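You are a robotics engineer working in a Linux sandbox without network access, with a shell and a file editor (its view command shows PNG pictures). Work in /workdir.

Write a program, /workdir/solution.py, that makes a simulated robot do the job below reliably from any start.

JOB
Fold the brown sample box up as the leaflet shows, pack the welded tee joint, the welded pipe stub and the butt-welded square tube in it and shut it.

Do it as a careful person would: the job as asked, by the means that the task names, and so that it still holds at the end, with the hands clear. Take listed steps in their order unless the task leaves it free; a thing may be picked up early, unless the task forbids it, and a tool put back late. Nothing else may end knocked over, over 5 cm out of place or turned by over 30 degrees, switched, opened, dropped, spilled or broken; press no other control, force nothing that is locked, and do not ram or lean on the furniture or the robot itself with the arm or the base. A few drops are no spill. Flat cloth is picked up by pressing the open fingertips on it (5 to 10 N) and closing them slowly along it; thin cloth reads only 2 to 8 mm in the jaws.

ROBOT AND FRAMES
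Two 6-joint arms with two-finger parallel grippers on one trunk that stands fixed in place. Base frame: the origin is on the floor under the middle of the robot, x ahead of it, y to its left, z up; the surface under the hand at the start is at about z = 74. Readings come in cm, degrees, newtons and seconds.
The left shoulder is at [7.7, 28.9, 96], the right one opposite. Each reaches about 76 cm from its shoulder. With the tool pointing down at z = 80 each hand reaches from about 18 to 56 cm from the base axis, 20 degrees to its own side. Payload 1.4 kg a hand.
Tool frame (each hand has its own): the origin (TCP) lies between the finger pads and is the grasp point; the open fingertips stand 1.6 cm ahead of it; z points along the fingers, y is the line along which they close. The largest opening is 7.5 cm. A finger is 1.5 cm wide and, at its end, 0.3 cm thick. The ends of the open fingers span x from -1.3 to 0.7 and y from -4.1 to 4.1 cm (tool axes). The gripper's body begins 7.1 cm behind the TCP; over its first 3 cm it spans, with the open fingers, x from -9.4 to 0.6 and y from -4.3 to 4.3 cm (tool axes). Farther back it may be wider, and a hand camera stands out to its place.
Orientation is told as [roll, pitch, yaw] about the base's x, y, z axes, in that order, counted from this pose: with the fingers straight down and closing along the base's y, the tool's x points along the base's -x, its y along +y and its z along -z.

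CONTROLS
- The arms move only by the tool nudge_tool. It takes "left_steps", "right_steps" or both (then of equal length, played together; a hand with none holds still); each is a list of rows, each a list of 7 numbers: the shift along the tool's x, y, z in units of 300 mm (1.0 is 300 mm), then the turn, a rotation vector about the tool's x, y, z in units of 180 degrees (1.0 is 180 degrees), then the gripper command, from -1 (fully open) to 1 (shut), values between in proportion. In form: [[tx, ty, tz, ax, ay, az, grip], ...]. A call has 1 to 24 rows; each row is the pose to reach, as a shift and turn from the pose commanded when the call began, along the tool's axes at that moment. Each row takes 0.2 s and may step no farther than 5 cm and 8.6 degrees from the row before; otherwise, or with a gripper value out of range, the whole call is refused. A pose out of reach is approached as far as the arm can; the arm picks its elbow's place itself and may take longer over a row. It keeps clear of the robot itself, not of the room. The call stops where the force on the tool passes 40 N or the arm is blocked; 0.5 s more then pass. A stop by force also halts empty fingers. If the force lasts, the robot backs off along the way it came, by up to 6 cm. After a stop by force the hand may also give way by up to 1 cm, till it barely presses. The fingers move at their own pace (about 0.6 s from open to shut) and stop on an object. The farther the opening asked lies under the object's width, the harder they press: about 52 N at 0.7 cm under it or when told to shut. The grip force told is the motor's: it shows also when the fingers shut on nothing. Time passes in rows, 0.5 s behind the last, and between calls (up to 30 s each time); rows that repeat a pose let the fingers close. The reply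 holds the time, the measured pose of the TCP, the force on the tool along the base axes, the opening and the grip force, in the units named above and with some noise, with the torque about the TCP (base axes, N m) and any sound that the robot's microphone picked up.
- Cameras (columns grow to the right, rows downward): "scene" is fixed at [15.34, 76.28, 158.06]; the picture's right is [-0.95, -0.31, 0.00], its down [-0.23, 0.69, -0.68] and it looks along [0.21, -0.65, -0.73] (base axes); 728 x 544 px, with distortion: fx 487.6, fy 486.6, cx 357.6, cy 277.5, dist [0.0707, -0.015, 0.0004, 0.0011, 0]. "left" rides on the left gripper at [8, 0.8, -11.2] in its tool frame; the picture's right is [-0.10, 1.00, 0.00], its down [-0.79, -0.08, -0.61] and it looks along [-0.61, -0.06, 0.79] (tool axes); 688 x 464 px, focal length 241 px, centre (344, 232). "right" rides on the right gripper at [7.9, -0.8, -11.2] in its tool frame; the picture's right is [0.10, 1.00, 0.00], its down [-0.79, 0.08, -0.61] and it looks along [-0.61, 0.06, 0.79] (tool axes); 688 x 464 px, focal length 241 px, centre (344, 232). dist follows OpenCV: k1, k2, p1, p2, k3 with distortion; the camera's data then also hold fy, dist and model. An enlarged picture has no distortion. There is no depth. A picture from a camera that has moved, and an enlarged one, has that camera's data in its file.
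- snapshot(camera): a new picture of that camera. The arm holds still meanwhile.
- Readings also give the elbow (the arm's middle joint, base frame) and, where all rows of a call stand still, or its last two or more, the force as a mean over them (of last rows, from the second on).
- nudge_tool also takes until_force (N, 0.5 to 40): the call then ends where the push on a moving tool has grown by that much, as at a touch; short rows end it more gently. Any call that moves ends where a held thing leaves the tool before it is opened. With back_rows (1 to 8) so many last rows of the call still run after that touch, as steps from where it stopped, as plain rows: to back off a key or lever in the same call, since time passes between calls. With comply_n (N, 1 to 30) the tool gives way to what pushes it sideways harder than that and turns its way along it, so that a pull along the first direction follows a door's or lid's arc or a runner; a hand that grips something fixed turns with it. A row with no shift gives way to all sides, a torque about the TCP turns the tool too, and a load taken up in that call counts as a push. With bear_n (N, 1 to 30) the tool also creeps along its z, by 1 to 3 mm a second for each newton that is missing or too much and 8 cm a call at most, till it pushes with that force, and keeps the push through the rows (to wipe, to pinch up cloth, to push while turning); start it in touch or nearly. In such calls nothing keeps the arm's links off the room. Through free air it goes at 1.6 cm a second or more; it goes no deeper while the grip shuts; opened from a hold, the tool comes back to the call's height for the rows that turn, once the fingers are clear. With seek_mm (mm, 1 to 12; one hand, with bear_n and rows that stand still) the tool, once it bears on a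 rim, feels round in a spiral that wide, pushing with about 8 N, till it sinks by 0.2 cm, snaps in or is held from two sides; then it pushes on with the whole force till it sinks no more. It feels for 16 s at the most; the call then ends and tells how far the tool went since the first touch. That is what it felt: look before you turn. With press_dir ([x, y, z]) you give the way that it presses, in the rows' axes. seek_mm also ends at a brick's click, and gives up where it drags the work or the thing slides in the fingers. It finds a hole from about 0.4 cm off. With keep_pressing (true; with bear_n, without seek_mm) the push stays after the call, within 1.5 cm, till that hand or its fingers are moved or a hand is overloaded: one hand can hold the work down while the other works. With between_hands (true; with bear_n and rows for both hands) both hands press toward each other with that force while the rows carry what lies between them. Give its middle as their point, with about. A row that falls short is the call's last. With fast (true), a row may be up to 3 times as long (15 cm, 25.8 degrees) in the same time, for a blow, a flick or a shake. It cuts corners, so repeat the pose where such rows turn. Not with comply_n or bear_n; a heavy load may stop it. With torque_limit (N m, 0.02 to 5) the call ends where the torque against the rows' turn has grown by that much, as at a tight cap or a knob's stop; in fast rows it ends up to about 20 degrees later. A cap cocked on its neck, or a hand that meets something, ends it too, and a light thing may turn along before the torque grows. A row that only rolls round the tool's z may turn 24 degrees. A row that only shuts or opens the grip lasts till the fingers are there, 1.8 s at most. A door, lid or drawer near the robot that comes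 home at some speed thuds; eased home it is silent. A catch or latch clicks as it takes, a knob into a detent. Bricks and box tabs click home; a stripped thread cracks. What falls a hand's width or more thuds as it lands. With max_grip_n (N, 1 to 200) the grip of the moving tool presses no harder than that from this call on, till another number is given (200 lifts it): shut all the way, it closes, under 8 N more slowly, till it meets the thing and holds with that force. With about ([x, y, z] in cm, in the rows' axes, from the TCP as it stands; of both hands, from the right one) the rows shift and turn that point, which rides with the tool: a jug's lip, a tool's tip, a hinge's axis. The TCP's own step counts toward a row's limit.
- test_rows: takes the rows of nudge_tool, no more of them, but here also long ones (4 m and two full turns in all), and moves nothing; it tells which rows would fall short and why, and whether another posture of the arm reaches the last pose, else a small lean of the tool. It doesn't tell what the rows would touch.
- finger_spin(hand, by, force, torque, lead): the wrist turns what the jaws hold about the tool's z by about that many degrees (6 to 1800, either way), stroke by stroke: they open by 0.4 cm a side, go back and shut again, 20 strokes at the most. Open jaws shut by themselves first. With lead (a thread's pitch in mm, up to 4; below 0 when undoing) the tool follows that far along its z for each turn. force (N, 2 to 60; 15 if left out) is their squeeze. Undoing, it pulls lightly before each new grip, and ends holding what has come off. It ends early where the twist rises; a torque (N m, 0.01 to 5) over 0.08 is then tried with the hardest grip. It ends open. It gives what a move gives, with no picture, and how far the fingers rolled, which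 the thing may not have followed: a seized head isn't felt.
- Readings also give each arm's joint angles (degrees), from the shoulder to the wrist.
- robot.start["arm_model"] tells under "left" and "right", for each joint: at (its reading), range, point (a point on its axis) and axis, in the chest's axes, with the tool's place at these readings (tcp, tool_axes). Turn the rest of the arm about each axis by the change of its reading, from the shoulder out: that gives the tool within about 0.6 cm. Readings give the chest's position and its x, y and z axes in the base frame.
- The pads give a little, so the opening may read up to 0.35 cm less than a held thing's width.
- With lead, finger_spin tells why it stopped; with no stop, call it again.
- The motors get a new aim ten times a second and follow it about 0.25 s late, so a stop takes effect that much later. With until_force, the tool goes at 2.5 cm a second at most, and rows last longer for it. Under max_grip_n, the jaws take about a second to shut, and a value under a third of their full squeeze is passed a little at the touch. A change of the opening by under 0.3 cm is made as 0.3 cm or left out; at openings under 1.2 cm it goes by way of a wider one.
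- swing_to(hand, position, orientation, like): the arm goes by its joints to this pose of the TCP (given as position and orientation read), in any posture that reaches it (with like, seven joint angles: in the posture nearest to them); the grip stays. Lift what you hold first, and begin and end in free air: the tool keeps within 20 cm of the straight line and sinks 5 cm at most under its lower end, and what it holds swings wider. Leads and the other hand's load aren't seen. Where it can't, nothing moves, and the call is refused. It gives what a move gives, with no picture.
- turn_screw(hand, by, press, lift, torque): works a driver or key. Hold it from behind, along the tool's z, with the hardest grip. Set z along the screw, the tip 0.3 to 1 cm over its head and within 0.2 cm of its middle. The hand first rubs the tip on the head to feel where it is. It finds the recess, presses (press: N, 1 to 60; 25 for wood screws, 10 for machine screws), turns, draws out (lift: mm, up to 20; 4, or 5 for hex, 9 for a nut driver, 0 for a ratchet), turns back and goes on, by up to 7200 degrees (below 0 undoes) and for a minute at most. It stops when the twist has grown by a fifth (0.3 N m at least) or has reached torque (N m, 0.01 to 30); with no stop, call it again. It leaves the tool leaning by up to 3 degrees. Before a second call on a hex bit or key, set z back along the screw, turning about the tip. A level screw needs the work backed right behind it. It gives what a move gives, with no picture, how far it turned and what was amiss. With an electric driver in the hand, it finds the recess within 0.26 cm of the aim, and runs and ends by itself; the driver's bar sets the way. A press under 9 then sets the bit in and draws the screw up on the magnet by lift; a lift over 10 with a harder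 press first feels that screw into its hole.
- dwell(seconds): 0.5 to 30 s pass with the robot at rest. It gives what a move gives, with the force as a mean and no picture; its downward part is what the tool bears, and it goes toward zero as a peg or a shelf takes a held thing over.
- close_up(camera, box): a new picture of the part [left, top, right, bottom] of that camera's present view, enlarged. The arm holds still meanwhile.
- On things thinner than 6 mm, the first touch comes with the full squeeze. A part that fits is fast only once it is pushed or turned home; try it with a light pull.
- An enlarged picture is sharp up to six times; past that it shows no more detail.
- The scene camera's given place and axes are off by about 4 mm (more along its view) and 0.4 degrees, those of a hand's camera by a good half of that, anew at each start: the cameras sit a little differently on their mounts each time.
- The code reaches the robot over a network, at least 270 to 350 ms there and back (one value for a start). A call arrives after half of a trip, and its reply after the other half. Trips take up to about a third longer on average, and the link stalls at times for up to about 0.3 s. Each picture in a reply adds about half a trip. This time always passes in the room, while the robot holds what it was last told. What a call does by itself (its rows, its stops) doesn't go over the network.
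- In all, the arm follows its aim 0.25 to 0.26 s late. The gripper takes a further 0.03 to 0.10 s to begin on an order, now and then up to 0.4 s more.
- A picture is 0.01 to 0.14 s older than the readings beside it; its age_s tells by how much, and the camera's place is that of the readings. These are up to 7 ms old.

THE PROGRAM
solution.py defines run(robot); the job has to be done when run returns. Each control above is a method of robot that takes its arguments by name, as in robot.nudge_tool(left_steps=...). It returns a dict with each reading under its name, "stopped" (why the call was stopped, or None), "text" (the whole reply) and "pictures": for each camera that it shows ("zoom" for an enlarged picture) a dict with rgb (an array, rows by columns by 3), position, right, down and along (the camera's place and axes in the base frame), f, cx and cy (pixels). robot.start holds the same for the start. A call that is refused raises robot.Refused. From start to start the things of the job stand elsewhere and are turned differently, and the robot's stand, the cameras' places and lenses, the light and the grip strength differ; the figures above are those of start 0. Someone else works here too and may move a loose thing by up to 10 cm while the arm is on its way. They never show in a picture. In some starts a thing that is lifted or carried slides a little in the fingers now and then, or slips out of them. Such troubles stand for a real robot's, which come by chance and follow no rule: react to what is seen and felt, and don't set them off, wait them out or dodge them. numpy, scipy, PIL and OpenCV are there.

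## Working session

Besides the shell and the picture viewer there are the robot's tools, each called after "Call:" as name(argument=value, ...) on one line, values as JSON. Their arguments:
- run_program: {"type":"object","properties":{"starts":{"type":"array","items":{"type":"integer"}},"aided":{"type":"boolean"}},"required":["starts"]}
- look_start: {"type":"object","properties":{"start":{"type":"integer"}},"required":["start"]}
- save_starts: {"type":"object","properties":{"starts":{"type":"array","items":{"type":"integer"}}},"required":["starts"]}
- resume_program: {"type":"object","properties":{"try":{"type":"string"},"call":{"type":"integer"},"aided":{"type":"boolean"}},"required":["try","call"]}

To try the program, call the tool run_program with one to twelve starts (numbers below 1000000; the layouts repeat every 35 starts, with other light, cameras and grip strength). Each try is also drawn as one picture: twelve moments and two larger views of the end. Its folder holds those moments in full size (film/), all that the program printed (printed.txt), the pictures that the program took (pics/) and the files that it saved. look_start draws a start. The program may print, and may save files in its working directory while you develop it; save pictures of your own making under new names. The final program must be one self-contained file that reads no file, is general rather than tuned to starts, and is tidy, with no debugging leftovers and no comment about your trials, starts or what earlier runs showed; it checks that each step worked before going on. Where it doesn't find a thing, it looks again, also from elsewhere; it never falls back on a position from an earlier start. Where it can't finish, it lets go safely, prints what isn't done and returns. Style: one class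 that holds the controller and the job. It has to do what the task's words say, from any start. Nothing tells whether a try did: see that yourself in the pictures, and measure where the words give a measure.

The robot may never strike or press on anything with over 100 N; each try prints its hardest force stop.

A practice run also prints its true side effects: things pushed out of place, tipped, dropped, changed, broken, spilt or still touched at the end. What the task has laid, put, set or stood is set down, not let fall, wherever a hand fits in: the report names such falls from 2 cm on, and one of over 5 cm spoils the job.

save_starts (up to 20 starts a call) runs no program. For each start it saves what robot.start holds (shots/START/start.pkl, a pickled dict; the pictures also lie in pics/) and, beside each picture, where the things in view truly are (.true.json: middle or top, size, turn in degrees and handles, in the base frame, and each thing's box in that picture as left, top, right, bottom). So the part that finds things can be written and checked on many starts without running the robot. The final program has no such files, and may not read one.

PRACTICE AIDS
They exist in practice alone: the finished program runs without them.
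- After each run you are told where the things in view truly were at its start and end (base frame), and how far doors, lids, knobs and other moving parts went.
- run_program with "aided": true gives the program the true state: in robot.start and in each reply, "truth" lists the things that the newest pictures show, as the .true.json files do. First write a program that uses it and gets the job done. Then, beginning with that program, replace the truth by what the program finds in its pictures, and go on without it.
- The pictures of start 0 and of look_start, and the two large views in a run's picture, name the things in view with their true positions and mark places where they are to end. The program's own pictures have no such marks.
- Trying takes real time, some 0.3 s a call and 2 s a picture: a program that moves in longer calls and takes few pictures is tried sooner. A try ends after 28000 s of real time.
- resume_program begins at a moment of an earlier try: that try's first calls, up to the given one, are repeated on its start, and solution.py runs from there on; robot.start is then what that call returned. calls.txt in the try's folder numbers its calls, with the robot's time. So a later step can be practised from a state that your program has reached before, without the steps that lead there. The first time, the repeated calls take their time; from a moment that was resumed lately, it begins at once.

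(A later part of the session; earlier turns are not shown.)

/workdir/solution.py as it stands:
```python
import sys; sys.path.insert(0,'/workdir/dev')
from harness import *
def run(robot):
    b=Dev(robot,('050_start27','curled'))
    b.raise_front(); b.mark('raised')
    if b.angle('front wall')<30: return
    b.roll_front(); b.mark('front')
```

```bash
cd /workdir && cat src/c_see.py src/d_find.py
```

```text
    # ------------------------------------------------------------------ model of the box

    @staticmethod
    def border(name):
        """Corners, sides and outward normals of a panel's outline."""
        corners = np.array(PANELS[name][3], float)
        sides = np.roll(corners, -1, 0) - corners
        normals = sides[:, ::-1] * [1, -1] / np.linalg.norm(sides, axis=1)[:, None]
        return corners, sides, normals * np.sign(((corners - corners.mean(0)) * normals).sum())

    def within(self, panel, uv):
        corners, _, normals = self.borders[panel]
        return (uv @ normals.T < (corners * normals).sum(1)).all(-1)

    @staticmethod
    def hangs_on(name, ancestor):
        while name not in (None, ancestor):
            name = PANELS[name][0]
        return name is not None

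    def edge_samples(self):
        """Rows (panel, u, v, outward u, outward v) along all cut edges."""
        samples = []
        for i, name in enumerate(NAMES):
            joined = [j for j, other in enumerate(NAMES)
                      if PANELS[other][0] == name or PANELS[name][0] == other]
            for corner, side, normal in zip(*self.borders[i]):
                n = max(1, int(np.linalg.norm(side) / .6))
                for uv in corner + side * ((np.arange(n) + .5) / n)[:, None]:
                    if any(self.within(j, uv + .15 * normal) for j in joined):
                        continue
                    if name == 'inner wall' and normal[1] < -.9 and 3.9 < abs(uv[0]) < 7.3:
                        uv = uv + .25 * normal
                    samples.append((i, *uv, *normal))
        samples += [(0, s * u, -8 - .2 * t, 0, t)
                    for s in (-1, 1) for t in (-1, 1) for u in np.linspace(4.2, 7, 5)]
        return np.array(samples)

    def frames(self, state=None):
        """For each panel, the rotation and shift from the flat blank to the base frame."""
        state = self.state if state is None else state
        x, y, yaw = state[BOX]
        turns, shifts = [rot(Z, yaw)], [vec(x, y, TABLE + CARD / 2)]
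        for name in NAMES[1:]:
            parent, crease, (du, dv), _ = PANELS[name]
            R, t = turns[NAMES.index(parent)], shifts[NAMES.index(parent)]
            fold, crease = rot((dv, -du, 0), state[CREASE[name]]), vec(*crease, 0)
            turns.append(R @ fold)
            shifts.append(R @ (crease - fold @ crease) + t)
        return np.array(turns), np.array(shifts)

    def on(self, name, u, v, w=0.):
        """Base-frame place of the blank's point (u, v), w over the panel's middle plane."""
        turns, shifts = self.frames()
        return turns[NAMES.index(name)] @ vec(u, v, w) + shifts[NAMES.index(name)]

    def corners(self, state=None):
        return np.vstack([corners @ R[:, :2].T + t
                          for (corners, _, _), R, t in zip(self.borders, *self.frames(state))])

    def angle(self, name):
        return self.state[CREASE[name]]

    def expect(self, index, spread, value=None):
        """Forget what was known of some states, after the hands have moved them."""
        index = np.atleast_1d(index)
        self.covariance[index, :] = self.covariance[:, index] = 0
        self.covariance[index, index] = np.square(spread)
        if value is not None:
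            self.state[index] = value

    def moved(self, by, creases=None):
        """The box may have slid so far, and these creases stand at about (angle, spread)."""
        self.covariance[BOX, BOX] += np.square([by, by, 3 * by])
        for name, (angle, spread) in (creases or {}).items():
            self.expect(CREASE[name], spread, angle)

    def crossings(self, frames, eye, points):
        """For each panel, how far along eye -> point (1 at the point) the ray meets it."""
        found = np.full((len(NAMES), len(points)), np.inf)
        for i, (R, t) in enumerate(zip(*frames)):
            start, along = (eye - t) @ R, (points - eye) @ R
            s = -start[2] / np.where(abs(along[:, 2]) < 1e-9, 1e-9, along[:, 2])
            met = (s > 0) & self.within(i, start[:2] + along[:, :2] * s[:, None])
            found[i, met] = s[met]
        return found

    # ------------------------------------------------------------------ cameras

    @staticmethod
    def camera_axes(picture):
        return np.stack([picture['right'], picture['down'], picture['along']], 1)

    def camera(self, view, state=None):
        """The view with its camera's true place; 'twists' tells how each state moves that."""
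        state = self.state if state is None else state
        name, twists = view['name'], np.zeros((STATES, 6))
        if name == 'scene':
            eye = view['position'] + state[SCENE[:3]]
            axes = rot(state[SCENE[3:]]) @ self.camera_axes(view)
            twists[SCENE] = self.free_twists(np.eye(3), eye)
        else:
            offset, mount = self.mount[name]
            R = Rotation.from_matrix(self.camera_axes(view) @ mount.T).as_matrix()
            p, R, joints, places = self.truly(name, view['position'] - R @ offset, R, state)
            errors = state[ARM[name]]
            eye, axes = p + R @ (offset + errors[9:12]), R @ rot(errors[12:]) @ mount
            twists[ARM[name]] = np.vstack([self.twist(joints, places), np.eye(3, 6),
                                           self.free_twists(R.T, eye)])
            view = {**view, 'tool': (p, R)}
        return {**view, 'eye': eye, 'axes': axes, 'twists': twists}

    @staticmethod
    def twist(axis, through):
        """Velocity at the origin and spin of a turn by one degree."""
        return np.radians(np.concatenate([np.cross(through, axis), axis], -1))

    def free_twists(self, axes, centre):
        return np.vstack([np.c_[axes, np.zeros((3, 3))], self.twist(axes, centre)])

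    @staticmethod
    def project(cam, points):
        local = (points - cam['eye']) @ cam['axes']
        x, y = local[..., 0] / local[..., 2], local[..., 1] / local[..., 2]
        if 'dist' in cam:
            k1, k2, p1, p2, k3 = cam['dist']
            r2 = x * x + y * y
            gain = 1 + r2 * (k1 + r2 * (k2 + r2 * k3))
            x, y = (x * gain + 2 * p1 * x * y + p2 * (r2 + 2 * x * x),
                    y * gain + 2 * p2 * x * y + p1 * (r2 + 2 * y * y))
        return np.stack([cam['f'] * x + cam['cx'], cam.get('fy', cam['f']) * y + cam['cy']], -1)

    @staticmethod
    def rays(cam, pixels):
        xy = (pixels - vec(cam['cx'], cam['cy'])) / vec(cam['f'], cam.get('fy', cam['f']))
        if 'dist' in cam:
            xy = cv2.undistortPoints(xy.reshape(-1, 1, 2), np.eye(3),
                                     vec(*cam['dist'])).reshape(xy.shape)
        return xy @ cam['axes'][:, :2].T + cam['axes'][:, 2]

    def ground(self, cam, pixels, z=TABLE):
        rays = self.rays(cam, pixels)
        return cam['eye'] + rays * (z - cam['eye'][2]) / np.minimum(rays[..., 2:], -1e-3)

    @staticmethod
    def sample(image, pixels):
        return map_coordinates(image, [pixels[..., 1] - .5, pixels[..., 0] - .5],
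                               order=1, mode='nearest')

    def clear_of_arms(self, cam):
        """Mask of the pixels that the robot's arms do not hide."""
        mask = np.ones(cam['rgb'].shape[:2], np.uint8)
        for hand in HANDS:
            balls = self.body(hand, *self.reading(hand), self.width(hand))
            local = (balls[:, :3] - cam['eye']) @ cam['axes']
            ahead = local[:, 2] > np.maximum(2 * balls[:, 3], .5 * np.linalg.norm(local, axis=1))
            radii = cam['f'] * balls[ahead, 3] / local[ahead, 2]
            for pixel, radius in zip(self.project(cam, balls[ahead, :3]), radii):
                cv2.circle(mask, (int(pixel[0]), int(pixel[1])), int(radius), 0, -1)
        return mask

    def view(self, name, picture):
        """A picture with 'light' (log of red) and 'tone' (0 on card, -1 on the blue bench)."""
        view = {**picture, 'name': name, 'position': np.array(picture['position'])}
        view['clear'] = self.clear_of_arms(self.camera(view))
        rgb = cv2.GaussianBlur(picture['rgb'].astype(np.float32), (0, 0), .7) + 4
        warmth = cv2.GaussianBlur(np.log(rgb[..., 0] / rgb[..., 2]), (0, 0), .8)
        pixels = np.stack(np.meshgrid(np.arange(2., rgb.shape[1], 4),
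                                      np.arange(2., rgb.shape[0], 4)), -1)
        spots = self.ground(self.camera(view), pixels)
        bench = ((abs(spots[..., 0] - 45) < 30) & (abs(spots[..., 1] - 15) < 55)
                 & (rgb[2::4, 2::4].mean(2) > 55) & (view['clear'][2::4, 2::4] > 0))
        counts = np.histogram(warmth[2::4, 2::4][bench], 200, (-.7, 1.3))[0]
        counts = gaussian_filter1d(counts.astype(float), 3) + 1
        pairs = counts[94:164] * gaussian_filter1d(counts, 4)[30:100]
        card = .245 + np.argmax(pairs) / 100
        return {**view, 'light': np.log(rgb[..., 0]), 'tone': (warmth - card) / .64}

    def snapshot(self, name):
        return self.view(name, self.call('snapshot', camera=name)['pictures'][name])

    def close_up(self, points, margin=15):
        """The scene camera's enlarged picture of what lies round these points."""
        pixels = self.project(self.camera(self.scene), points)
        size = self.scene['rgb'].shape[1::-1]
        box = np.clip([pixels.min(0) - margin, pixels.max(0) + margin], 0, size)
        reply = self.call('close_up', camera='scene', box=box.astype(int).ravel().tolist())
        return self.view('scene', reply['pictures']['zoom'])

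    # ------------------------------------------------------------------ fitting the model

    def placed(self, frames, edges, eye):
        """Edge samples on the face turned to the eye: points, outward and face normals."""
        turns, shifts = (part[edges[:, 0].astype(int)] for part in frames)
        points = np.einsum('nij,nj->ni', turns[:, :, :2], edges[:, 1:3]) + shifts
        faces = turns[:, :, 2] * np.sign(((eye - points) * turns[:, :, 2]).sum(1))[:, None]
        return points + faces * CARD / 2, np.einsum('nij,nj->ni', turns[:, :, :2], edges[:, 3:]), faces

    def visible_edges(self, cam, frames, edges):
        """The samples in sight: rows, pixels, image normals, edge widths, and if card is behind."""
        points, outward, faces = self.placed(frames, edges, cam['eye'])
        depth = (points - cam['eye']) @ cam['axes'][:, 2]
        edges, points, outward, faces, depth = (
            a[depth > 4] for a in (edges, points, outward, faces, depth))
        pixels = self.project(cam, points)
        along = self.project(cam, points + .1 * np.cross(faces, outward)) - pixels
        normals = along[:, ::-1] * [1, -1] / np.linalg.norm(along, axis=1)[:, None]
        out = 10 * ((self.project(cam, points + .1 * outward) - pixels) * normals).sum(1)
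        normals *= np.sign(out)[:, None]
        nearer = self.crossings(frames, cam['eye'], points - .1 * outward)
        nearer[edges[:, 0].astype(int), np.arange(len(edges))] = np.inf
        keep = ((pixels > 4).all(1) & (pixels < vec(*cam['light'].shape[::-1]) - 4).all(1)
                & (abs(out) > 1.2) & ~(nearer < 1 - .25 / depth).any(0)
                & (self.sample(cam['clear'], pixels) > 0))
        edges, pixels, normals = edges[keep], pixels[keep], normals[keep]
        thick = np.maximum(3, CARD * cam['f'] / depth[keep]) + 1
        if not len(edges):
            return edges, pixels, normals, thick, np.zeros(0, bool)
        beyond = cam['eye'] + self.rays(cam, pixels + normals * (thick[:, None] + 1))
        return edges, pixels, normals, thick, np.isfinite(self.crossings(frames, cam['eye'], beyond)).any(0)

    def evidence(self, cam, pixels, normals, thick, on_card, offsets, sure):
        """How much the picture looks like a cut edge at these offsets along the normals."""
        def line(image, shift):
            reach = offsets + np.reshape(shift, (-1, 1))
            return self.sample(cam[image], pixels[:, None] + normals[:, None] * reach[..., None])

        drop = line('light', -.75) - line('light', .75)
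        card, beyond = line('tone', -3) > -.3, line('tone', thick)
        bright = line('light', thick) - line('light', -3) > -.55
        free = card & ((beyond < -.75) | (sure & bright & (beyond < -.3)))
        outline = free * (np.maximum(drop, 0) + .3 * (line('tone', -1) - line('tone', 1)))
        overlap = (card & (beyond > -.3) & sure) * np.maximum(drop, -.6 * drop)
        return np.where(on_card[:, None], overlap, outline)

    def slopes(self, cam, frames, edges, points, normals):
        """How the samples move along their image normals with each state and with the camera."""
        local = (points - cam['eye']) @ cam['axes']
        pull = np.c_[normals, -(normals * local[:, :2]).sum(1) / local[:, 2]]
        pull = cam['f'] / local[:, 2:] * pull @ cam['axes'].T
        wrench = np.c_[pull, np.cross(points, pull)]
        turns, shifts = frames
        slopes = -wrench @ cam['twists'].T
        slopes[:, BOX] = wrench @ self.free_twists(np.eye(3), shifts[0])[[0, 1, 5]].T
        hinges = np.array([self.twist(R @ vec(dv, -du, 0), R @ vec(*crease, 0) + t)
                           for R, t, (_, crease, (du, dv), _) in zip(turns, shifts, PANELS.values())])
        slopes[:, BOX[-1] + 1:] = wrench @ hinges[1:].T * self.carried_by[edges[:, 0].astype(int)]
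        return np.c_[slopes, -wrench @ self.free_twists(np.eye(3), cam['eye']).T]

    def fit(self, view, state, covariance, samples):
        """Pull the model's edges onto the picture's. Returns state, covariance, matches, tries."""
        shake = np.square([.05, .05, .05, .15, .15, .15]) * (.1 if view['name'] == 'scene' else 1)
        prior = np.diag(np.r_[np.zeros(STATES), shake])
        prior[:STATES, :STATES] = covariance
        stiffness, known = np.linalg.inv(prior), prior
        mean = guess = np.r_[state, np.zeros(6)]

        def model():
            cam = self.camera(view, guess)
            cam.update(eye=cam['eye'] + guess[-6:-3], axes=rot(guess[-3:]) @ cam['axes'])
            return cam, self.frames(guess)

        for doubt in (1, .5, .25, .1, .03, .01, 0, 0):
            cam, frames = model()
            edges, pixels, normals, thick, on_card = self.visible_edges(cam, frames, samples)
            if len(edges) < 6:
                return state, covariance, 0, 0
            J = self.slopes(cam, frames, edges, self.placed(frames, edges, cam['eye'])[0], normals)
            reach = np.minimum(2 + 2.5 * np.sqrt((J @ (known + doubt ** 2 * prior) * J).sum(1)), 45)
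            offsets = reach[:, None] * np.linspace(-1, 1, int(np.clip(3 * reach.max(), 11, 91)))
            score = self.evidence(cam, pixels, normals, thick, on_card, offsets, reach[:, None] < 8)
            near = np.minimum(score, .3 + .2 * score) * (1 - .5 * (offsets / reach[:, None]) ** 2)
            found = offsets[np.arange(len(edges)), np.argmax(near, 1)]
            offsets = found[:, None] + np.linspace(-1, 1, 9)
            score = self.evidence(cam, pixels, normals, thick, on_card, offsets, reach[:, None] < 8)
            peak = np.maximum(score - .8 * score.max(1)[:, None], 1e-9)
            targets = pixels + normals * ((offsets * peak).sum(1) / peak.sum(1))[:, None]
            trust = (score.max(1) > .05) * np.clip(score.max(1) / .2, 0, 1) * np.where(on_card, .5, 1)
            for narrowing in (2, 4, 6):
                points = self.placed(frames, edges, cam['eye'])[0]
                miss = ((self.project(cam, points) - targets) * normals).sum(1)
                J = self.slopes(cam, frames, edges, points, normals)
                scale = np.maximum(.8, reach / narrowing)
                weight = trust / (1 + (miss / scale) ** 2) ** 2 / (2 * scale) ** 2
                known = np.linalg.inv(stiffness + J.T @ (J * weight[:, None]))
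                guess = guess - known @ (J.T @ (weight * miss) + stiffness @ (guess - mean))
                cam, frames = model()
        matches = int(((trust > 0) & (abs(miss) < 1.3)).sum())
        return guess[:STATES], known[:STATES, :STATES], matches, len(edges)

    def outline(self, cam, frames, shrink=1):
        """Mask of the pixels that the model's card covers."""
        mask = np.zeros(cam['light'][::shrink, ::shrink].shape, np.uint8)
        for (corners, _, _), R, t in zip(self.borders, *frames):
            ring = corners @ R[:, :2].T + t
            ring = (ring[:, None] + (np.roll(ring, -1, 0) - ring)[:, None]
                    * np.arange(0, 1, .1)[:, None]).reshape(-1, 3)
            ring = ring[(ring - cam['eye']) @ cam['axes'][:, 2] > 2]
            if len(ring) > 2:
                pixels = (self.project(cam, ring) - .5) / shrink
                cv2.fillPoly(mask, [np.round(16 * pixels).astype(np.int32)], 1, shift=4)
        return mask

    def agreement(self, cam, frames):
        """The share of the bands just inside and outside the outline that look as they should."""
        mask = self.outline(cam, frames)
        inner = cv2.erode(mask, np.ones((5, 5))) - cv2.erode(mask, np.ones((13, 13)))
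        outer = cv2.dilate(mask, np.ones((17, 17))) - cv2.dilate(mask, np.ones((9, 9)))
        card = (cam['tone'] > -.2) & (cam['light'] > 4.3) & (cam['clear'] > 0)
        bench = (cam['tone'] < -.8) & (cam['clear'] > 0)
        right = card[inner > 0].sum() + bench[outer > 0].sum()
        return right / (1 + right + bench[inner > 0].sum() + card[outer > 0].sum())

    # ------------------------------------------------------------------ looking

    def find_fingertips(self, view):
        """Correct the hand camera's mount by where the fingertips show in its picture."""
        hand = view['name']
        depth = np.linspace(.15, 2, 8)
        ridge = np.c_[.45 + 0 * depth, .3 + .23 * depth, 1.6 - depth]
        end = np.c_[np.linspace(.3, -.8, 8), np.zeros(8), np.full(8, 1.6)]
        cap = np.c_[np.full(4, .5), np.linspace(.05, .25, 4), np.full(4, 1.55)]
        shifts = np.stack(np.meshgrid(*[np.arange(-13, 13.1, .5)] * 2), -1).reshape(-1, 2)
        for side in (-1, 1):
            cam = self.camera(view)
            p, R = cam['tool']
            lines = [p + (line + Y * self.width(hand) / 2) * [1, side, 1] @ R.T
                     for line in (ridge, end, cap)]
            lines = [self.project(cam, line) for line in lines]
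            middle = np.vstack(lines[:2]).mean(0)
            normals = [unit((line[-1] - line[0])[::-1] * [1, -1]) for line in lines]
            normals = np.vstack([[n * np.sign(n @ (line.mean(0) - middle))] * len(line)
                                 for n, line in zip(normals, lines)])
            pixels = np.vstack(lines) + shifts[:, None]
            contrast = (self.sample(cam['light'], pixels + normals)
                        - self.sample(cam['light'], pixels - normals))
            best = np.argmax(np.minimum(contrast, .3 + .3 * contrast).sum(1))
            if np.percentile(contrast[best], 20) < .12:
                continue
            tips = np.tile(p + R @ vec(.5, side * self.width(hand) / 2, 1.6), (2, 1))
            slopes = self.slopes(cam, self.frames(), np.zeros((2, 5)), tips, np.eye(2))
            J = np.zeros((2, STATES))
            J[:, ARM[hand][9:]] = slopes[:, ARM[hand][9:]]
            gain = self.covariance @ J.T @ np.linalg.inv(J @ self.covariance @ J.T + .5 * np.eye(2))
            self.state = self.state + gain @ shifts[best]
            self.covariance = self.covariance - gain @ J @ self.covariance

    def top_view(self, cam, image, z=TABLE):
        """The image laid on the bench, one pixel to a cm, with PLAN_CORNER at index (0, 0)."""
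        x, y = np.meshgrid(*map(np.arange, PLAN_SIZE), indexing='ij')
        points = np.stack([x, y, 0 * x], -1) + vec(*PLAN_CORNER, z)
        local = (points - cam['eye']) @ cam['axes']
        pixels = self.project(cam, points)
        seen = ((local[..., 2] > .5 * np.linalg.norm(local, axis=-1)) & (pixels > 0).all(-1)
                & (pixels < image.shape[::-1]).all(-1))
        return seen * self.sample(image, np.nan_to_num(pixels))

    def silhouette(self, cam, yaw):
        """The bench that the box would hide from a camera, as a plan centred on the box."""
        state, eye, shape = self.state.copy(), cam['eye'], np.zeros((81, 81), np.uint8)
        state[BOX[2]] = yaw
        for (corners, _, _), R, t in zip(self.borders, *self.frames(state)):
            ring = corners @ R[:, :2].T + t
            ring = eye + (ring - eye) * (eye[2] - TABLE) / np.maximum(eye[2] - ring[:, 2:], 4)
            cv2.fillPoly(shape, [np.int32(16 * (ring[:, 1::-1] - state[BOX][1::-1] + 40))], 1, shift=4)
        return np.float32(1.5 * shape - .5 * cv2.dilate(shape, np.ones((7, 7))))

    def search(self, views, turn):
        """Try the box's shape at every place on the bench, turned by up to `turn` either way."""
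        cams, votes = [self.camera(view) for view in views], []
        for cam in cams:
            card = (abs(cam['tone']) < .15) & (cam['light'] > 4.4)
            plan = self.top_view(cam, (card - 2. * (cam['tone'] < -.8)) * cam['clear'])
            votes.append(cv2.copyMakeBorder(np.float32(plan), *[40] * 4, cv2.BORDER_CONSTANT))
        best = (-np.inf,)
        for yaw in self.state[BOX[2]] + np.arange(-turn, turn, 3):
            scores = sum(cv2.matchTemplate(plan, self.silhouette(cam, yaw), cv2.TM_CCORR)
                         for cam, plan in zip(cams, votes))
            _, score, _, (j, i) = cv2.minMaxLoc(scores)
            best = max(best, (score, i + PLAN_CORNER[0], j + PLAN_CORNER[1], yaw))
        self.expect(BOX, [1.5, 1.5, 4], best[1:])

    def absorb(self, view, samples):
        """Fit the model to a picture, and keep the result if the picture bears it out."""
        state, covariance, matches, tries = self.fit(view, self.state, self.covariance, samples)
        good = matches >= max(6, .5 * tries)
        if good:
            self.state, self.covariance = state, covariance
        return matches * good

    def find_blank(self, views):
        self.search(views, 180)
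        return sum(self.absorb(view, self.edges) > 40 for view in views) >= 2

    def support(self, cams, state, samples):
        """How well the pictures show these edges where the state puts them."""
        frames, total = self.frames(state), 0
        for cam in cams:
            _, pixels, normals, thick, on_card = self.visible_edges(cam, frames, samples)
            if len(pixels):
                score = self.evidence(cam, pixels, normals, thick, on_card, np.arange(-2, 2.1, .5)[None], True)
                total += (np.minimum(score.max(1) / .2, 1) - np.where(on_card, .25, .4)).sum()
        return total

    def scan(self, cams, name, samples):
        """Try a crease at all the angles that it may have, and take the one that shows best."""
        index = CREASE[name]
        expected, spread = self.state[index], np.sqrt(self.covariance[index, index])
        angles = np.arange(max(-6, expected - 3 * spread), min(150, expected + 3 * spread), 2)
        scores = [self.support(cams, self.bent({name: a}), samples) for a in angles]
        scores = gaussian_filter1d(np.array(scores, float), .8) - 1.5 * ((angles - expected) / spread) ** 2
        self.expect(index, 3, angles[np.argmax(scores)])

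    def track(self, views):
        """Bring the model up to date: first the box's place, then each crease that was moved."""
        doubtful = np.diag(self.covariance)[BOX[-1] + 1:] > 3.5 ** 2

        def loose():
            return (self.carried_by & doubtful).any(1)[self.edges[:, 0].astype(int)]

        unknown = loose()
        matches = [self.absorb(view, self.edges[~unknown]) for view in views]
        cams = [self.camera(view) for view in views]
        for i in np.flatnonzero(doubtful):
            doubtful[i] = False
            own = self.carried_by[self.edges[:, 0].astype(int), i] & ~loose()
            self.scan(cams, NAMES[i + 1], self.edges[own])
        for view in views:
            self.absorb(view, self.edges[unknown])
        return matches

    def look(self, hand):
        """See where the box and its flaps are, and where the hand is beside them."""
        self.covariance[ARM[hand][:9], ARM[hand][:9]] += np.square([.05] * 3 + [.2] * 3 + [.08] * 3)
        views = [self.close_up(self.corners()), self.snapshot(hand)]
        before = self.state.copy(), self.covariance.copy()
        if sum(self.track(views)) < 50:
            self.state, self.covariance = before
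            views = [self.snapshot('scene'), views[1]]
            self.search(views, 45)
            if sum(self.track(views)) < 50:
                raise Trouble('the box is not seen')
```

```bash
cd /workdir && cat src/e_fold.py src/f_plan.py
```

```text
    # ------------------------------------------------------------------ folding one flap

    def flap(self, name, offset, camera):
        """A flap seen from a place along its crease; the hand's camera is on side `camera`."""
        parent, (u, v), (du, dv), _ = PANELS[name]
        turns, shifts = self.frames()
        R, t = turns[NAMES.index(parent)], shifts[NAMES.index(parent)]
        out, up = R @ vec(du, dv, 0), R[:, 2]
        back = camera * np.cross(out, up)

        def way(angle):
            return out * cos(angle) + up * sin(angle)

        def axes(angle, lean=0):
            return tool_axes(-way(angle) * cos(lean) - back * sin(lean), back)

        def pad(width):
            """End of the outer pad (width > 0) or the inner one (width < 0)."""
            return TIP + Y * np.sign(axes(90)[:, 1] @ out) * width / 2 - .3 * X

        return SimpleNamespace(name=name, hinge=R @ vec(u, v, 0) + t + offset * back, out=out, up=up,
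                               length=FLAPS.get(name, [0])[0], back=back, way=way, axes=axes, pad=pad)

    def touch_down(self, hand, point, R, at, push, load_at=None):
        """Come down gently on a surface and bear on it."""
        self.move({hand: [self.aim(hand, point - .4 * Z, R, at)]}, step=.5, hold=1)
        load_at = at if load_at is None else load_at
        landed = self.point(hand, load_at)
        self.move({hand: [self.aim(hand, landed, R, load_at, -push * Z)]}, step=1, hold=1)

    def straddle(self, hand, flap, angle, inset, push):
        """Bear on the card `inset` behind a crease, with the other finger beyond the flap's edge."""
        outside = flap.length * cos(angle) + .65
        width, R = min(OPEN, outside + inset), flap.axes(86)
        start = flap.hinge + outside * flap.out - CARD / 2 * Z
        above = self.aim(hand, start + (1.5 + flap.length * sin(angle)) * Z, R, flap.pad(width))
        near = self.aim(hand, start + 1.3 * Z, R, flap.pad(width))
        self.move({hand: [(*above, width), above, near]}, step=1.5, hold=1)
        self.settle(hand, near)
        self.touch_down(hand, start, R, flap.pad(width), push, flap.pad(-width * .6))
        return width, self.point(hand, flap.pad(-width))

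    def break_crease(self, hand, flap, angle, inset, roll=34, push=22):
        """Bend a low flap up: one finger bears down behind the crease, the other lifts the edge."""
        width, pivot = self.straddle(hand, flap, angle, inset, push)
        reach, force = flap.length * cos(angle), -Z * push - 5 * flap.out
        self.move({hand: [(*self.aim(hand, pivot + .2 * w * flap.out, flap.axes(86), flap.pad(-.6 * w), force), w)
                          for w in (width, reach - .1)]}, hold=5, max_grip_n=12.5)
        width = self.width(hand)
        self.note('closed', hand)
        pivot = self.point(hand, flap.pad(-width))
        way = [(*self.aim(hand, pivot, flap.axes(90 + a), flap.pad(-width + a / 130),
                          force * np.interp(a, [14, 40], [1, .7])), reach - .5)
               for a in np.linspace(-4, roll, 8)]
        way.append(self.aim(hand, pivot, flap.axes(90 + roll), flap.pad(-width), force / 2))
        self.move({hand: way}, turn=8)
        self.note('rolled', hand)
        pivot, width = self.point(hand, flap.pad(-self.width(hand))), min(OPEN, width + 1)
        self.move({hand: [(*self.aim(hand, pivot, flap.axes(90 + roll / 2), flap.pad(-width), -2 * Z), width),
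                          self.aim(hand, pivot + 6 * Z, flap.axes(90), flap.pad(-width))]}, max_grip_n=200)

    def grab(self, hand, flap, angle, push=18):
        """Shut the jaws on a half-raised flap, which stands it up. Returns how deep it is held."""
        width, pivot = self.straddle(hand, flap, angle, .6, push)
        R, along, across = flap.axes(87), flap.way(87), flap.way(-3)

        def edge(a):
            return flap.hinge + flap.length * flap.way(a) + CARD / 2 * flap.way(a - 90)

        lap = edge(angle)[2] - TABLE
        contact = min(CARD + lap * np.tan(np.radians(87 - angle)), flap.length)
        flex = pivot - (edge(angle) - lap * along + across * (.65 - width))
        way = [(*self.command[hand], width)]
        for w in np.r_[steps(width - .65, contact, .4), steps(contact, .6, .3), 0]:
            a = max(angle, 87 - atan2(max(w - CARD, 0), lap))
            share = np.interp(a, [30, 65], [1, .3])
            pad = edge(a) - lap * along - across * w + share * flex
            way.append((*self.aim(hand, pad, R, flap.pad(-w), -Z * push * share), w))
        self.move({hand: way}, hold=3, max_grip_n=200)
        self.note('grabbed', hand, lap)
        return lap

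    def swing(self, hand, flap, lap, angles):
        """Turn a flap that is held `lap` deep about its crease."""
        self.move({hand: [self.aim(hand, flap.hinge + (flap.length - lap) * flap.way(a),
                                   flap.axes(a), flap.pad(0), -3 * Z) for a in angles]}, turn=5, hold=1)

    def press_over(self, hand, flap, angle, goal, roll=30, push=20):
        """Over-fold a raised flap: one finger holds the card down, the other closes over the flap."""
        width, pivot = self.straddle(hand, flap, angle, flap.length + .4, push)
        shut = (width - flap.length * cos(angle) - .65) * sin(goal) / sin(goal - roll) + .1
        way = [(-3, width)] + [(a, width - a / roll) for a in steps(0, roll, 4)]
        way += [(roll, w) for w in steps(width - 1, shut, .4)] + [(roll, shut)] * 3
        way = [(*self.aim(hand, pivot, flap.axes(90 + a), flap.pad(-w + a / 130),
                          -push * Z - flap.out * np.interp(w, [shut, 3, 5], [2, 4, 1])), w) for a, w in way]
        self.move({hand: way}, turn=4, max_grip_n=25)
        self.note('over', hand)
        self.move({hand: [(*self.aim(hand, pivot + rise * Z, flap.axes(90 + a), flap.pad(-w), -force * Z), w)
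                          for a, w, rise, force in ((roll, width - 1.5, 0, push * .6), (0, width - 1, 0, 2),
                                                    (0, width - 1, flap.length + 2, 0))]},
                  step=1.5, max_grip_n=200)

    def let_go(self, hand, width=3., back=5.):
        self.set_jaws(hand, width, hold=2)
        p, R = self.tool(hand)
        self.move({hand: [self.aim(hand, p - back * R[:, 2], R, 0 * TIP)]})

    # ------------------------------------------------------------------ holding the work down

    def hold_down(self, hand, spot, R, push=10):
        """Bear on the card with shut fingers, and stay there."""
        at = TIP + X * (.3 if R[2, 0] < 0 else -.9)
        self.travel(hand, self.aim(hand, spot + 2 * Z, R, at), 0)
        self.touch_down(hand, spot, R, at, push)

    def lift_off(self, hand, up=6):
        p, R = self.tool(hand)
        self.move({hand: [self.aim(hand, p, R, 0 * TIP), self.aim(hand, p + up * Z, R, 0 * TIP)]}, step=2)

    # ------------------------------------------------------------------ pinching and turning

    def bent(self, angles):
        """The state with some creases at other angles."""
        state = self.state.copy()
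        state[[CREASE[name] for name in angles]] = list(angles.values())
        return state

    @staticmethod
    def grip(name, uv, out, camera, lean=0):
        """A pinch on a panel at uv, from direction `out`, given in the blank's own axes."""
        out = vec(*out, 0)
        back = camera * np.cross(out, Z)
        return NAMES.index(name), vec(*uv, 0), tool_axes(-out * cos(lean) - back * sin(lean), back)

    def edge_grip(self, place, lap, lean=0):
        """The pinch on a flap's edge, `lap` deep."""
        name, offset, camera = place
        _, crease, out, _ = PANELS[name]
        spot = vec(*crease) + (FLAPS[name][0] - lap) * vec(*out) + offset * camera * vec(out[1], -out[0])
        return self.grip(name, spot, out, camera, lean)

    def slope(self, place):
        """How steeply a flap's edge stands over its crease."""
        flap = self.flap(*place)
        rise = self.gripped(self.edge_grip(place, 0))[0] - flap.hinge
        return atan2(rise[2], np.sign(rise @ flap.out) * np.linalg.norm(rise[:2]))

    def holds_card(self, hand):
        return .12 < self.width(hand) < .9

    def gripped(self, grip, state=None):
        """Place of the fingertips and tool axes for a pinch."""
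        panel, spot, axes = grip
        turns, shifts = self.frames(state)
        return turns[panel] @ spot + shifts[panel], turns[panel] @ axes

    def pinch(self, hand, grip, angles, width=4.):
        """Come down over a standing panel and shut the fingers, bringing creases to `angles`."""
        def ends():
            return self.gripped(grip)[0], *self.gripped(grip, self.bent(angles))

        here, there, R = ends()
        self.travel(hand, self.aim(hand, here - 5.5 * R[:, 2], R, PAD), width)
        self.look(hand)
        here, there, R = ends()
        self.move({hand: [self.aim(hand, here - back * R[:, 2], R, PAD) for back in (3.5, 0)]}, step=1.5, hold=1)
        self.move({hand: [(*self.aim(hand, here + (there - here) * t, R, PAD), width * (1 - t))
                          for t in steps(0, 1, .2)]}, hold=3)
        self.note('pinched', hand)

    def carry(self, hand, grip, states, push=1.5):
        """Take the box through these states by a pinched panel, bearing down on the bench."""
        self.move({hand: [self.aim(hand, *self.gripped(grip, state), PAD, -push * Z)
                          for state in states]}, turn=6, hold=1)

    # ------------------------------------------------------------------ choosing how and where

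    def displaced(self, places, points, axes=None):
        """Points (and tool axes) that ride with the box, if it stood at each of `places`."""
        x, y, yaw = self.state[BOX]
        turns = Rotation.from_euler('z', places[:, 2:] - yaw, degrees=True).as_matrix()
        points = (points - vec(x, y, 0)) @ np.swapaxes(turns, 1, 2) + places[:, None] * [1, 1, 0]
        return points if axes is None else (points, turns[:, None] @ axes)

    def free_places(self):
        """Places (x, y, yaw) to which the box can be slid without meeting anything."""
        here = self.state[BOX]
        places = np.stack(np.meshgrid(np.arange(30, 51, 1.5), np.arange(-2, 29, 3),
                                      np.arange(-28, 36, 7)), -1).reshape(-1, 3)
        places[:, 2] = here[2] + wrap(places[:, 2] - here[2], 180)
        rim = self.placed(self.frames(), self.edges[::3], 200 * Z)[0]

        def room(places):
            points = self.displaced(places, rim)
            rooms = [self.clearance(points).min(1), points[..., 0].mean(1) - self.bench_edge - 4]
            rooms += [np.linalg.norm(points[..., :2] - part.centre, axis=-1).min(1) - part.radius
                      for part in self.parts]
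            return np.array(rooms)

        needed = np.minimum(room(here[None]) - .2, 1.5)
        free = [(room(here + (places - here) * t) >= needed).all(0) for t in (.25, .5, .75, 1)]
        return places[np.all(free, 0)]

    def rate(self, option, places):
        """Score of a way of doing a step, for each place of the box."""
        points, axes = (np.array(part) for part in zip(*option.poses))
        ease = self.ease(option.hand, *self.displaced(places, points, axes)).min(1)
        return np.interp(ease, [-200, 8, 16], [-200, 8, 9]) - option.cost

    def best(self, role):
        return max(role(), key=lambda option: self.rate(option, self.state[BOX][None])[0])

    def choose(self, *roles):
        """For each role, the best of the ways it lists; the box is slid to where all go well."""
        for _ in range(3 if max(map(self.angle, ('left side', 'right side'))) > 45 else 0):
            here = self.state[BOX]
            places = np.vstack([here, self.free_places()])
            effort = np.linalg.norm((places - here) * [1, 1, .3], axis=1)
            scores = np.min([np.max([self.rate(option, places) for option in role()], 0)
                             for role in roles], 0)
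            best = np.argmax(scores - 3 * (effort > 0) - .15 * effort)
            self.note('choose', None, scores[0], scores[best], places[best])
            if best == 0:
                break
            self.slide_box(places[best])
        chosen = [self.best(role) for role in roles]
        for option in chosen: self.note('chose', None, option.hand, str(option.tag), self.rate(option, self.state[BOX][None])[0])
        for hand in set(HANDS) - {chosen[0].hand}:
            self.park(hand)
        return chosen

    def slide_box(self, goal):
        """Pinch a raised side and slide the box to the place `goal`."""
        options = []
        for name, su in (('left side', -1), ('right side', 1)):
            if self.angle(name) < 45:
                continue
            for hand, v, camera, lean, angle in product(HANDS, (-3, 0, 3), (-1, 1), (-20, 0, 20), (88,)):
                grip = self.grip(name, (su * 13.3, v), (su, 0), camera, lean)
                state = self.bent({name: angle})
                point, R = self.gripped(grip, state)
                options.append(SimpleNamespace(hand=hand, grip=grip, state=state, angles={name: angle},
                                               poses=[(point, R), (point + 6 * Z, R)],
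                                               cost=abs(lean) / 20 + abs(v) / 10))
        here = self.state[BOX]
        for share in (1, .6, .3):
            places = here + np.linspace(0, share, 12)[:, None] * (goal - here)
            best = max(options, key=lambda option: self.rate(option, places).min())
            if self.rate(best, places).min() > 1:
                break
        self.park(OTHER[best.hand])
        self.pinch(best.hand, best.grip, best.angles)
        places = np.linspace(self.state[BOX], places[-1], 12)
        states = np.tile(self.bent(best.angles), (len(places), 1))
        states[:, BOX] = places
        self.carry(best.hand, best.grip, states, push=0)
        self.let_go(best.hand, 4.5)
        self.state[BOX] = places[-1]
        self.moved(1)
        self.look(best.hand)
```

```bash
cd /workdir && cat src/g_steps.py dev/harness.py dev/dry.py dev/build.py
```

```text
    # ------------------------------------------------------------------ the steps of the leaflet

    def ways_to_lift(self, name, tops):
        """Hands and places for lifting a flap by its edge and turning it to one of `tops`."""
        for hand, offset, camera, top in product(HANDS, FLAPS[name][1], (-1, 1), tops):
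            flap = self.flap(name, offset, camera)
            poses = [(flap.hinge + out * flap.out + up * Z, flap.axes(angle)) for out, up, angle in
                     ((2.5, 0, 86), (2.5, 8, 90), (2, 2, 124), (-2, 0, 86), (-2, 8, 90))]
            poses.append((flap.hinge + (flap.length - 1.5) * flap.way(top), flap.axes(top)))
            yield SimpleNamespace(hand=hand, name=name, place=(name, offset, camera), top=top, poses=poses,
                                  cost=abs(offset) / 10 + (max(tops) - top) / 15, tag=(name, offset, camera, top))

    def take_flap(self, hand, place):
        """Get a flap between the pads. Returns how deep it is held, or 0 if it was missed."""
        name, offset, camera = place
        flap = self.flap(*place)
        if self.angle(name) > 48:
            self.pinch(hand, self.edge_grip(place, 1.7), {name: 87})
            return 1.7 * self.holds_card(hand)
        self.travel(hand, self.aim(hand, flap.hinge + 2 * flap.out + 7 * Z, flap.axes(90)), OPEN)
        self.look(hand)
        for _ in range(4):
            if self.slope(place) >= 11.5:
                break
            self.break_crease(hand, self.flap(*place), self.slope(place), .35 if name == 'inner wall' else 1.2)
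            self.moved(.6, {name: (self.angle(name) + 11, 8)})
            self.look(hand)
            self.note('broken')
        return self.grab(hand, self.flap(*place), self.slope(place)) * self.holds_card(hand)

    def fold_flap(self, names, tops, upright):
        """Fold the handiest of these flaps over far enough that it stays at `upright` degrees."""
        for _ in range(5):
            way, = self.choose(lambda: (way for name in names for way in self.ways_to_lift(name, tops)))
            hand, name, names = way.hand, way.name, [way.name]
            lap = self.take_flap(hand, way.place)
            top = way.top if lap < 3 else min(way.top, 125)
            if lap:
                self.swing(hand, self.flap(*way.place), lap, steps(87, top, 8))
                self.call('dwell', seconds=10); self.note('top', hand)
                self.swing(hand, self.flap(*way.place), lap, steps(top, 85, 8))
            self.let_go(hand, 6, 5)
            self.moved(1, {name: (.6 * (top - 12) if lap else 15, 30)})
            self.look(hand); self.note('swung')
            for _ in range(3 if way.top == min(tops) else 0):
                if not 48 < self.angle(name) < upright:
                    break
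                self.press_over(hand, self.flap(*way.place), self.angle(name), 170)
                self.moved(.7, {name: (self.angle(name) + 12, 20)})
                self.look(hand); self.note('pressed')
            if self.angle(name) >= upright:
                return name
            raise Trouble('dev')
        raise Trouble(f'the {name} does not stay up')

    def fold_ear(self, name):
        """Pinch an ear from above and twist it in."""
        side, (u, v), _, _ = PANELS[name]
        su, sv = np.sign(u), np.sign(v)

        def ways():
            for hand, camera, stand in product(HANDS, (-1, 1), (80, 87)):
                grip = self.grip(name, (su * 13.6, sv * 12.3), (su, 0), camera)
                poses = [self.gripped(grip, self.bent({side: stand, name: a})) for a in (0, 40, 80, 120, 155)]
                yield SimpleNamespace(hand=hand, grip=grip, stand=stand, cost=(87 - stand) / 10, tag=(camera, stand),
                                      poses=poses + [(p + 6 * Z, R) for p, R in poses[:3:2]])

        way, = self.choose(ways)
        hand, grip = way.hand, way.grip

        def states(*angles):
            return [self.bent({side: way.stand, name: a}) for a in np.concatenate(angles)]

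        self.pinch(hand, grip, {side: way.stand})
        self.carry(hand, grip, states(steps(self.angle(name), 155, 10)), 5)
        self.carry(hand, grip, states(steps(155, 90, 10)), 3)
        self.let_go(hand, 2.5, 4)
        self.moved(.6, {name: (75, 30), side: (self.angle(side), 3)})
        self.look(hand)
        self.note('ear')

    def rolled(self, wall, curl):
        """The state with the front wall at `wall` and the inner wall turned by `curl` from it."""
        top = np.interp(curl, [130, 180], [5, 90])
        return self.bent({'front wall': wall, 'wall top': top, 'inner wall': curl - top})

    def front_hand(self):
        return 'right' if cos(self.state[BOX[2]]) > 0 else 'left'

    def ways_to_hold(self):
        """Ways for the other hand to hold the base down while the front is worked on."""
        base = self.frames()[0][0]
        for camera, lean, tilt in product((-1, 1), (-15, 0, 15), (20, 30)):
            R = tool_axes(base @ vec(sin(lean), -sin(tilt), -1), camera * base @ X)
            spot = (2 * camera, 2.5)
            p = self.on('base', *spot)
            yield SimpleNamespace(hand=OTHER[self.front_hand()], spot=spot, R=R, poses=[(p, R), (p + 8 * Z, R)],
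                                  cost=abs(lean) / 10 + (30 - tilt) / 10, tag=(camera, lean, tilt))

    def raise_front(self):
        """Lift the front wall by the curled inner wall while the other hand holds the base."""
        lift = ((0, 87), (45, 55), (86, 20), (52, 50))

        def ways():
            for offset, camera, lean in product(FLAPS['inner wall'][1], (-1, 1), (-15, 0, 15)):
                grip = self.edge_grip(('inner wall', offset, camera), 1.7, lean)
                poses = [self.gripped(grip, self.rolled(*angles)) for angles in lift]
                yield SimpleNamespace(hand=self.front_hand(), grip=grip, cost=abs(offset) / 5 + abs(lean) / 15,
                                      poses=poses + [(p + 6 * Z, R) for p, R in poses[::3]], tag=(offset, camera, lean))

        way, holder, _ = self.choose(ways, self.ways_to_hold, self.ways_to_roll)
        hand, grip = way.hand, way.grip
        self.pinch(hand, grip, {'inner wall': 87 - self.angle('wall top')})
        if not self.holds_card(hand):
            raise Trouble('dev')
        self.hold_down(holder.hand, self.on('base', *holder.spot, CARD / 2), holder.R, 16)
        flap = self.flap('front wall', 0, 1)
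        self.move({hand: [self.aim(hand, *self.gripped(grip, self.rolled(wall, curl)), PAD,
                                   flap.way(wall + 90) * (2 + wall / 16))
                          for wall, curl in through(*lift[:3])]}, turn=6, hold=1); self.note('up', hand)
        for _ in range(2):
            self.settle(hand, self.aim(hand, *self.gripped(grip, self.rolled(*lift[2])), PAD)); self.note('up', hand)
        self.carry(hand, grip, [self.rolled(*a) for a in through(*lift[2:])], 0)
        self.let_go(hand, 4, 4)
        self.moved(.7, {'front wall': (47, 20), 'inner wall': (60, 20), 'wall top': (3, 3)})
        self.look(hand); self.note('raised')

    def roll_path(self, offset, camera, wall0, curl0):
        """Rows (place of the inner fingertip, tool axes, its pad, opening, push) that roll the front in."""
        flap, path = self.flap('front wall', offset, camera), []
        panel, spot, _ = self.edge_grip(('inner wall', offset, camera), 2.3)
        start = (wall0, curl0 - 25, 66, 3)
        for wall, curl, tool, gap in [start] + through(
                start, (wall0, curl0, 66, 3), (wall0 + 10, 90, 66, 2.5), (92, 102, 70, 1.2),
                (92, 120, 80, 0), (92, 140, 88, 0), (92, 180, 90, 0), size=6):
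            turns, shifts = self.frames(self.rolled(wall, curl))
            tip = turns[panel] @ (spot - CARD / 2 * Z) + shifts[panel]
            corner = flap.hinge + 5.8 * flap.way(wall) + CARD / 2 * flap.way(wall - 90)
            width = max((corner - tip) @ flap.way(tool - 90) + gap, 4.5 * (curl < 100), .9)
            press = 8 * np.clip((curl - curl0) / 55, 0, 1)
            drag = (26 * np.clip((wall - wall0) / 45, 0, 1) - press * (2.9 + 6 * cos(curl))) / 6
            push = press * flap.way(wall + curl + 90) + min(drag, .5 * press) * flap.way(wall + curl)
            if curl > 115:
                push = -3 * flap.out - Z * np.interp(curl, [135, 180], [7, 3])
            path.append((tip, flap.axes(tool), flap.pad(-width), width, push))
        return path

    def ways_to_roll(self):
        for offset, camera in product((-2.5, 0, 2.5), (-1, 1)):
            path = self.roll_path(offset, camera, 45, 60)
            poses = [(p + R @ (PAD - at), R) for p, R, at, _, _ in path[::5]]
            yield SimpleNamespace(hand=self.front_hand(), place=(offset, camera), cost=abs(offset) / 5,
                                  poses=poses + [(p + 6 * Z, R) for p, R in poses[::2]], tag=(offset, camera))

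    def roll_front(self):
        way = self.best(self.ways_to_roll)
        hand, curl = way.hand, self.angle('wall top') + self.angle('inner wall')
        path = [(*self.aim(hand, p, R, at, push), width) for p, R, at, width, push
                in self.roll_path(*way.place, self.angle('front wall'), curl)]
        self.travel(hand, path[0][:2], path[0][2])
        for part in np.array_split(np.arange(1, len(path)), 6):
            self.move({hand: [path[i] for i in part]}, hold=1); self.note('roll', hand)
        self.set_jaws(hand, 0); self.note('squeezed', hand)
        self.let_go(hand, 3.5, 6); self.note('done')
import sys,pickle,os,time,json; sys.path.insert(0,'/workdir/dev')
import runpy; runpy.run_path('/workdir/dev/build.py')
from job import *
import job
np.set_printoptions(precision=2,suppress=True,linewidth=200)
SHORT={n:''.join(w[0] for w in n.split()).upper() for n in NAMES}
VERBOSE,FIX=False,True
DRY=bool(os.environ.get('DRY'))
class Dev(BoxPacker):
    def __init__(s,robot,resume=None):
        s.n=0; s.T={}; s.k=0; s.log=[]
        if resume:
            run,name=resume; s.__dict__.update(pickle.load(open(f'/workdir/runs/{run}/mark_{name}.pkl','rb'))); s.robot=robot; s.log=[]
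            if DRY: robot.resume(s)
        else: super().__init__(robot)
        s.take(robot.start)
    def take(s,r):
        for t in r.get('truth') or []: s.T[t['name'].replace('brown sample box ','')]=t
    def mark(s,name):
        print('MARK',name,'call',s.n,'t',s.reply['t'])
        pickle.dump({k:v for k,v in s.__dict__.items() if k not in('robot','log')}|{'reply':s.reply|{'pictures':{}}},open(f'mark_{name}.pkl','wb'))
    def call(s,name,**k):
        s.n+=1; r=super().call(name,**k); s.take(r)
        if r.get('stopped'): print('STOPPED',s.n,r['stopped'][:70])
        for l in r.get('text','').split('\n'):
            if l and not l.startswith(('t:','left_','right_','chest','left joints','right joints','taken','stop')) and 'its own' not in l: print('NOTE',s.n,l[:200])
        return r
    def move(s,ways,step=3.,turn=7.,hold=0,**k):
        P={h:s.rows(h,w,step,turn) for h,w in ways.items()}; n=max(map(len,P.values()))
        cur={h:(P[h]+P[h][-1:]*n)[:n] if h in P else [(*s.command[h],s.jaws[h])]*n for h in HANDS}
        B={h:[s.body(h,*x) for x in cur[h][::2]+cur[h][-1:]] for h in HANDS}
        g=min(s.gap(a,b) for a,b in zip(*B.values())); m=min(s.freedom(h,p,R) for h in P for p,R,_ in P[h])
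        pl=min((np.linalg.norm(np.maximum(0,np.maximum(vec(-15,-43,86)-b[:-9,:3],b[:-9,:3]-vec(15,43,92))),axis=1)-b[:-9,3]).min() for h in P for b in B[h])
        if g<.5 or m<1 or pl<1: print(f'WARN call {s.n+1} gap {g:.1f} joint {m:.0f} plat {pl:.1f}')
        return super().move(ways,step,turn,hold,**k)
    def truth(s):
        b=s.T.get('brown sample box')
        if not b: return ''
        return ' '.join(f"{SHORT[n]}={s.T[n]['now']:.0f}" for n in NAMES[1:] if n in s.T and abs(s.T[n]['now'])>=1.5)+f" |{b['centre'][0]},{b['centre'][1]},{b['yaw']:.0f}"+(f" tilt {b['tilt']} z{b['centre'][2]}" if b['tilt'] else '')
    def est(s): return ' '.join(f"{SHORT[n]}={s.angle(n):.0f}" for n in NAMES[1:] if abs(s.angle(n))>=1.5)+' |%.1f,%.1f,%.1f'%tuple(s.state[BOX])
    def note(s,tag,hand=None,*more):
        if DRY and not tag.startswith('cho'): return
        o=f"w{s.width(hand):.2f} g{s.reply[hand+'_gripper_force']:.0f} F{np.round(s.reply[hand+'_force']).astype(int)}" if hand else ''
        print(f'[{s.n}] {tag}',o,*[np.round(m,2) if not isinstance(m,str) else m for m in more],*(() if tag.startswith('cho') else ('T:',s.truth())))
    def overlay(s,view,tag=''):
        cam=s.camera(view); im=view['rgb'].copy(); e,px,_,_,on=s.visible_edges(cam,s.frames(),s.edges)
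        for p,o in zip(px,on): cv2.circle(im,(int(p[0]),int(p[1])),1,(255,0,0) if o else (0,255,0),-1)
        cv2.putText(im,tag,(4,18),0,.6,(255,255,0),2); return im[...,::-1]
    def errors(s):
        b=s.T.get('brown sample box')
        if not b or not hasattr(s,'gauge'): return np.zeros(3),{}
        d=s.state[BOX]-s.gauge-np.r_[b['centre'][:2],b['yaw']]; d[2]=wrap(d[2])
        return d,{n:s.angle(n)-s.T[n]['now'] for n in NAMES[1:] if n in s.T}
    def track(s,views):
        if DRY: return [100]*len(views)
        pickle.dump(([{k:x for k,x in v.items() if k not in('light','tone')} for v in views],{k:v for k,v in s.__dict__.items() if k not in('robot','log','scene')}|{'reply':s.reply|{'pictures':0}}),open(f'view_{s.n:03d}.pkl','wb'))
        t=time.process_time(); m=super().track(views); t=time.process_time()-t; d,e=s.errors()
        cv2.imwrite(f'ov_{s.n:03d}.png',np.hstack([cv2.resize(i,(i.shape[1]*464//i.shape[0],464)) for i in (s.overlay(v,f'{s.n}') for v in views)]))
        bad=abs(d[:2]).max()>.9 or abs(d[2])>2.5 or any(abs(x)>9 for x in e.values())
        if bad or VERBOSE: print(f'[{s.n}] look {m}',np.round(d,1),*[f'{SHORT[n]}{x:+.0f}' for n,x in e.items() if abs(x)>2.5],'BAD'*int(bad))
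        if bad and FIX: s.cheat()
        return m
    def peek(s,hand):
        if s.peeking and not DRY: s.call('snapshot',camera=hand)
    peeking=False
    def cheat(s,box=True,spread=2.):
        "take angles (and a rough box pose) from the truth"
        if DRY: return
        for n in NAMES[1:]:
            if n in s.T: s.expect(CREASE[n],spread if abs(s.T[n]['now'])>1 else .3,s.T[n]['now'])
        b=s.T['brown sample box']
        if box: s.expect(BOX,[.4,.4,1],np.r_[b['centre'][:2],b['yaw']]+s.gauge)
    def room27(s):
        s.leaflet,s.bench_edge,s.bench_end=(60.5,-.07,-4),21,-45; s.parts=[SimpleNamespace(centre=vec(*c),radius=4) for c in((27,-19),(38,-20),(48,-16))]
    def begin(s):
        V=[s.view(c,s.robot.start['pictures'][c]) for c in ('scene','left','right')]
        for v in V[1:]: s.find_fingertips(v)
        s.find_blank(V); b=s.T['brown sample box']; s.gauge=(s.state[BOX]-np.r_[b['centre'][:2],b['yaw']])*[1,1,0]
class Mock:
    class Refused(Exception): pass
    def __init__(s,n):
        s.start=pickle.load(open(f'/workdir/shots/{n%35}/start.pkl','rb')); T={}
        for c in ['scene','left','right']:
            for t in json.load(open(f'/workdir/shots/{n%35}/pics/000_{c}.true.json'))['things']: T[t['name']]=t
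        s.start['truth']=list(T.values()); s.r=dict(s.start); s.r['text']=''
        s.c={h:(np.array(s.start[h+'_position']),Rotation.from_euler('xyz',s.start[h+'_orientation'],degrees=True).as_matrix()@DOWN) for h in HANDS}
    def resume(s,b):
        s.c=dict(b.command); s.start=dict(s.start,truth=[]); s.r={**b.reply,'truth':[],'text':'','stopped':None,'pictures':s.r['pictures']}
    def nudge_tool(s,**k):
        for h in HANDS:
            if h+'_steps' in k:
                r=np.array(k[h+'_steps'][-1]); p,R=s.c[h]; s.c[h]=(p+R@r[:3]*30,R@rot(r[3:6]*180)); s.r[h+'_gripper_width']=max(.25,3.75*(1-r[6]))
                s.r[h+'_position']=list(s.c[h][0]); s.r[h+'_orientation']=list(Rotation.from_matrix(s.c[h][1]@DOWN).as_euler('xyz',degrees=True))
        return dict(s.r)
    def snapshot(s,camera): return dict(s.r)
    def close_up(s,camera,box): return {**s.r,'pictures':{**s.r['pictures'],'zoom':s.r['pictures'][camera]}}
    def dwell(s,seconds): return dict(s.r)
import os,sys,runpy; os.environ['DRY']='1'; sys.path.insert(0,'/workdir/dev')
import harness
os.makedirs('/tmp/dry',exist_ok=True); os.chdir('/tmp/dry')
runpy.run_path('/workdir/solution.py')['run'](harness.Mock(int(sys.argv[1])))
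"""concatenate src/*.py -> dev/job.py"""
import glob
open('/workdir/dev/job.py','w').write(''.join(open(f).read() for f in sorted(glob.glob('/workdir/src/*.py'))))
```

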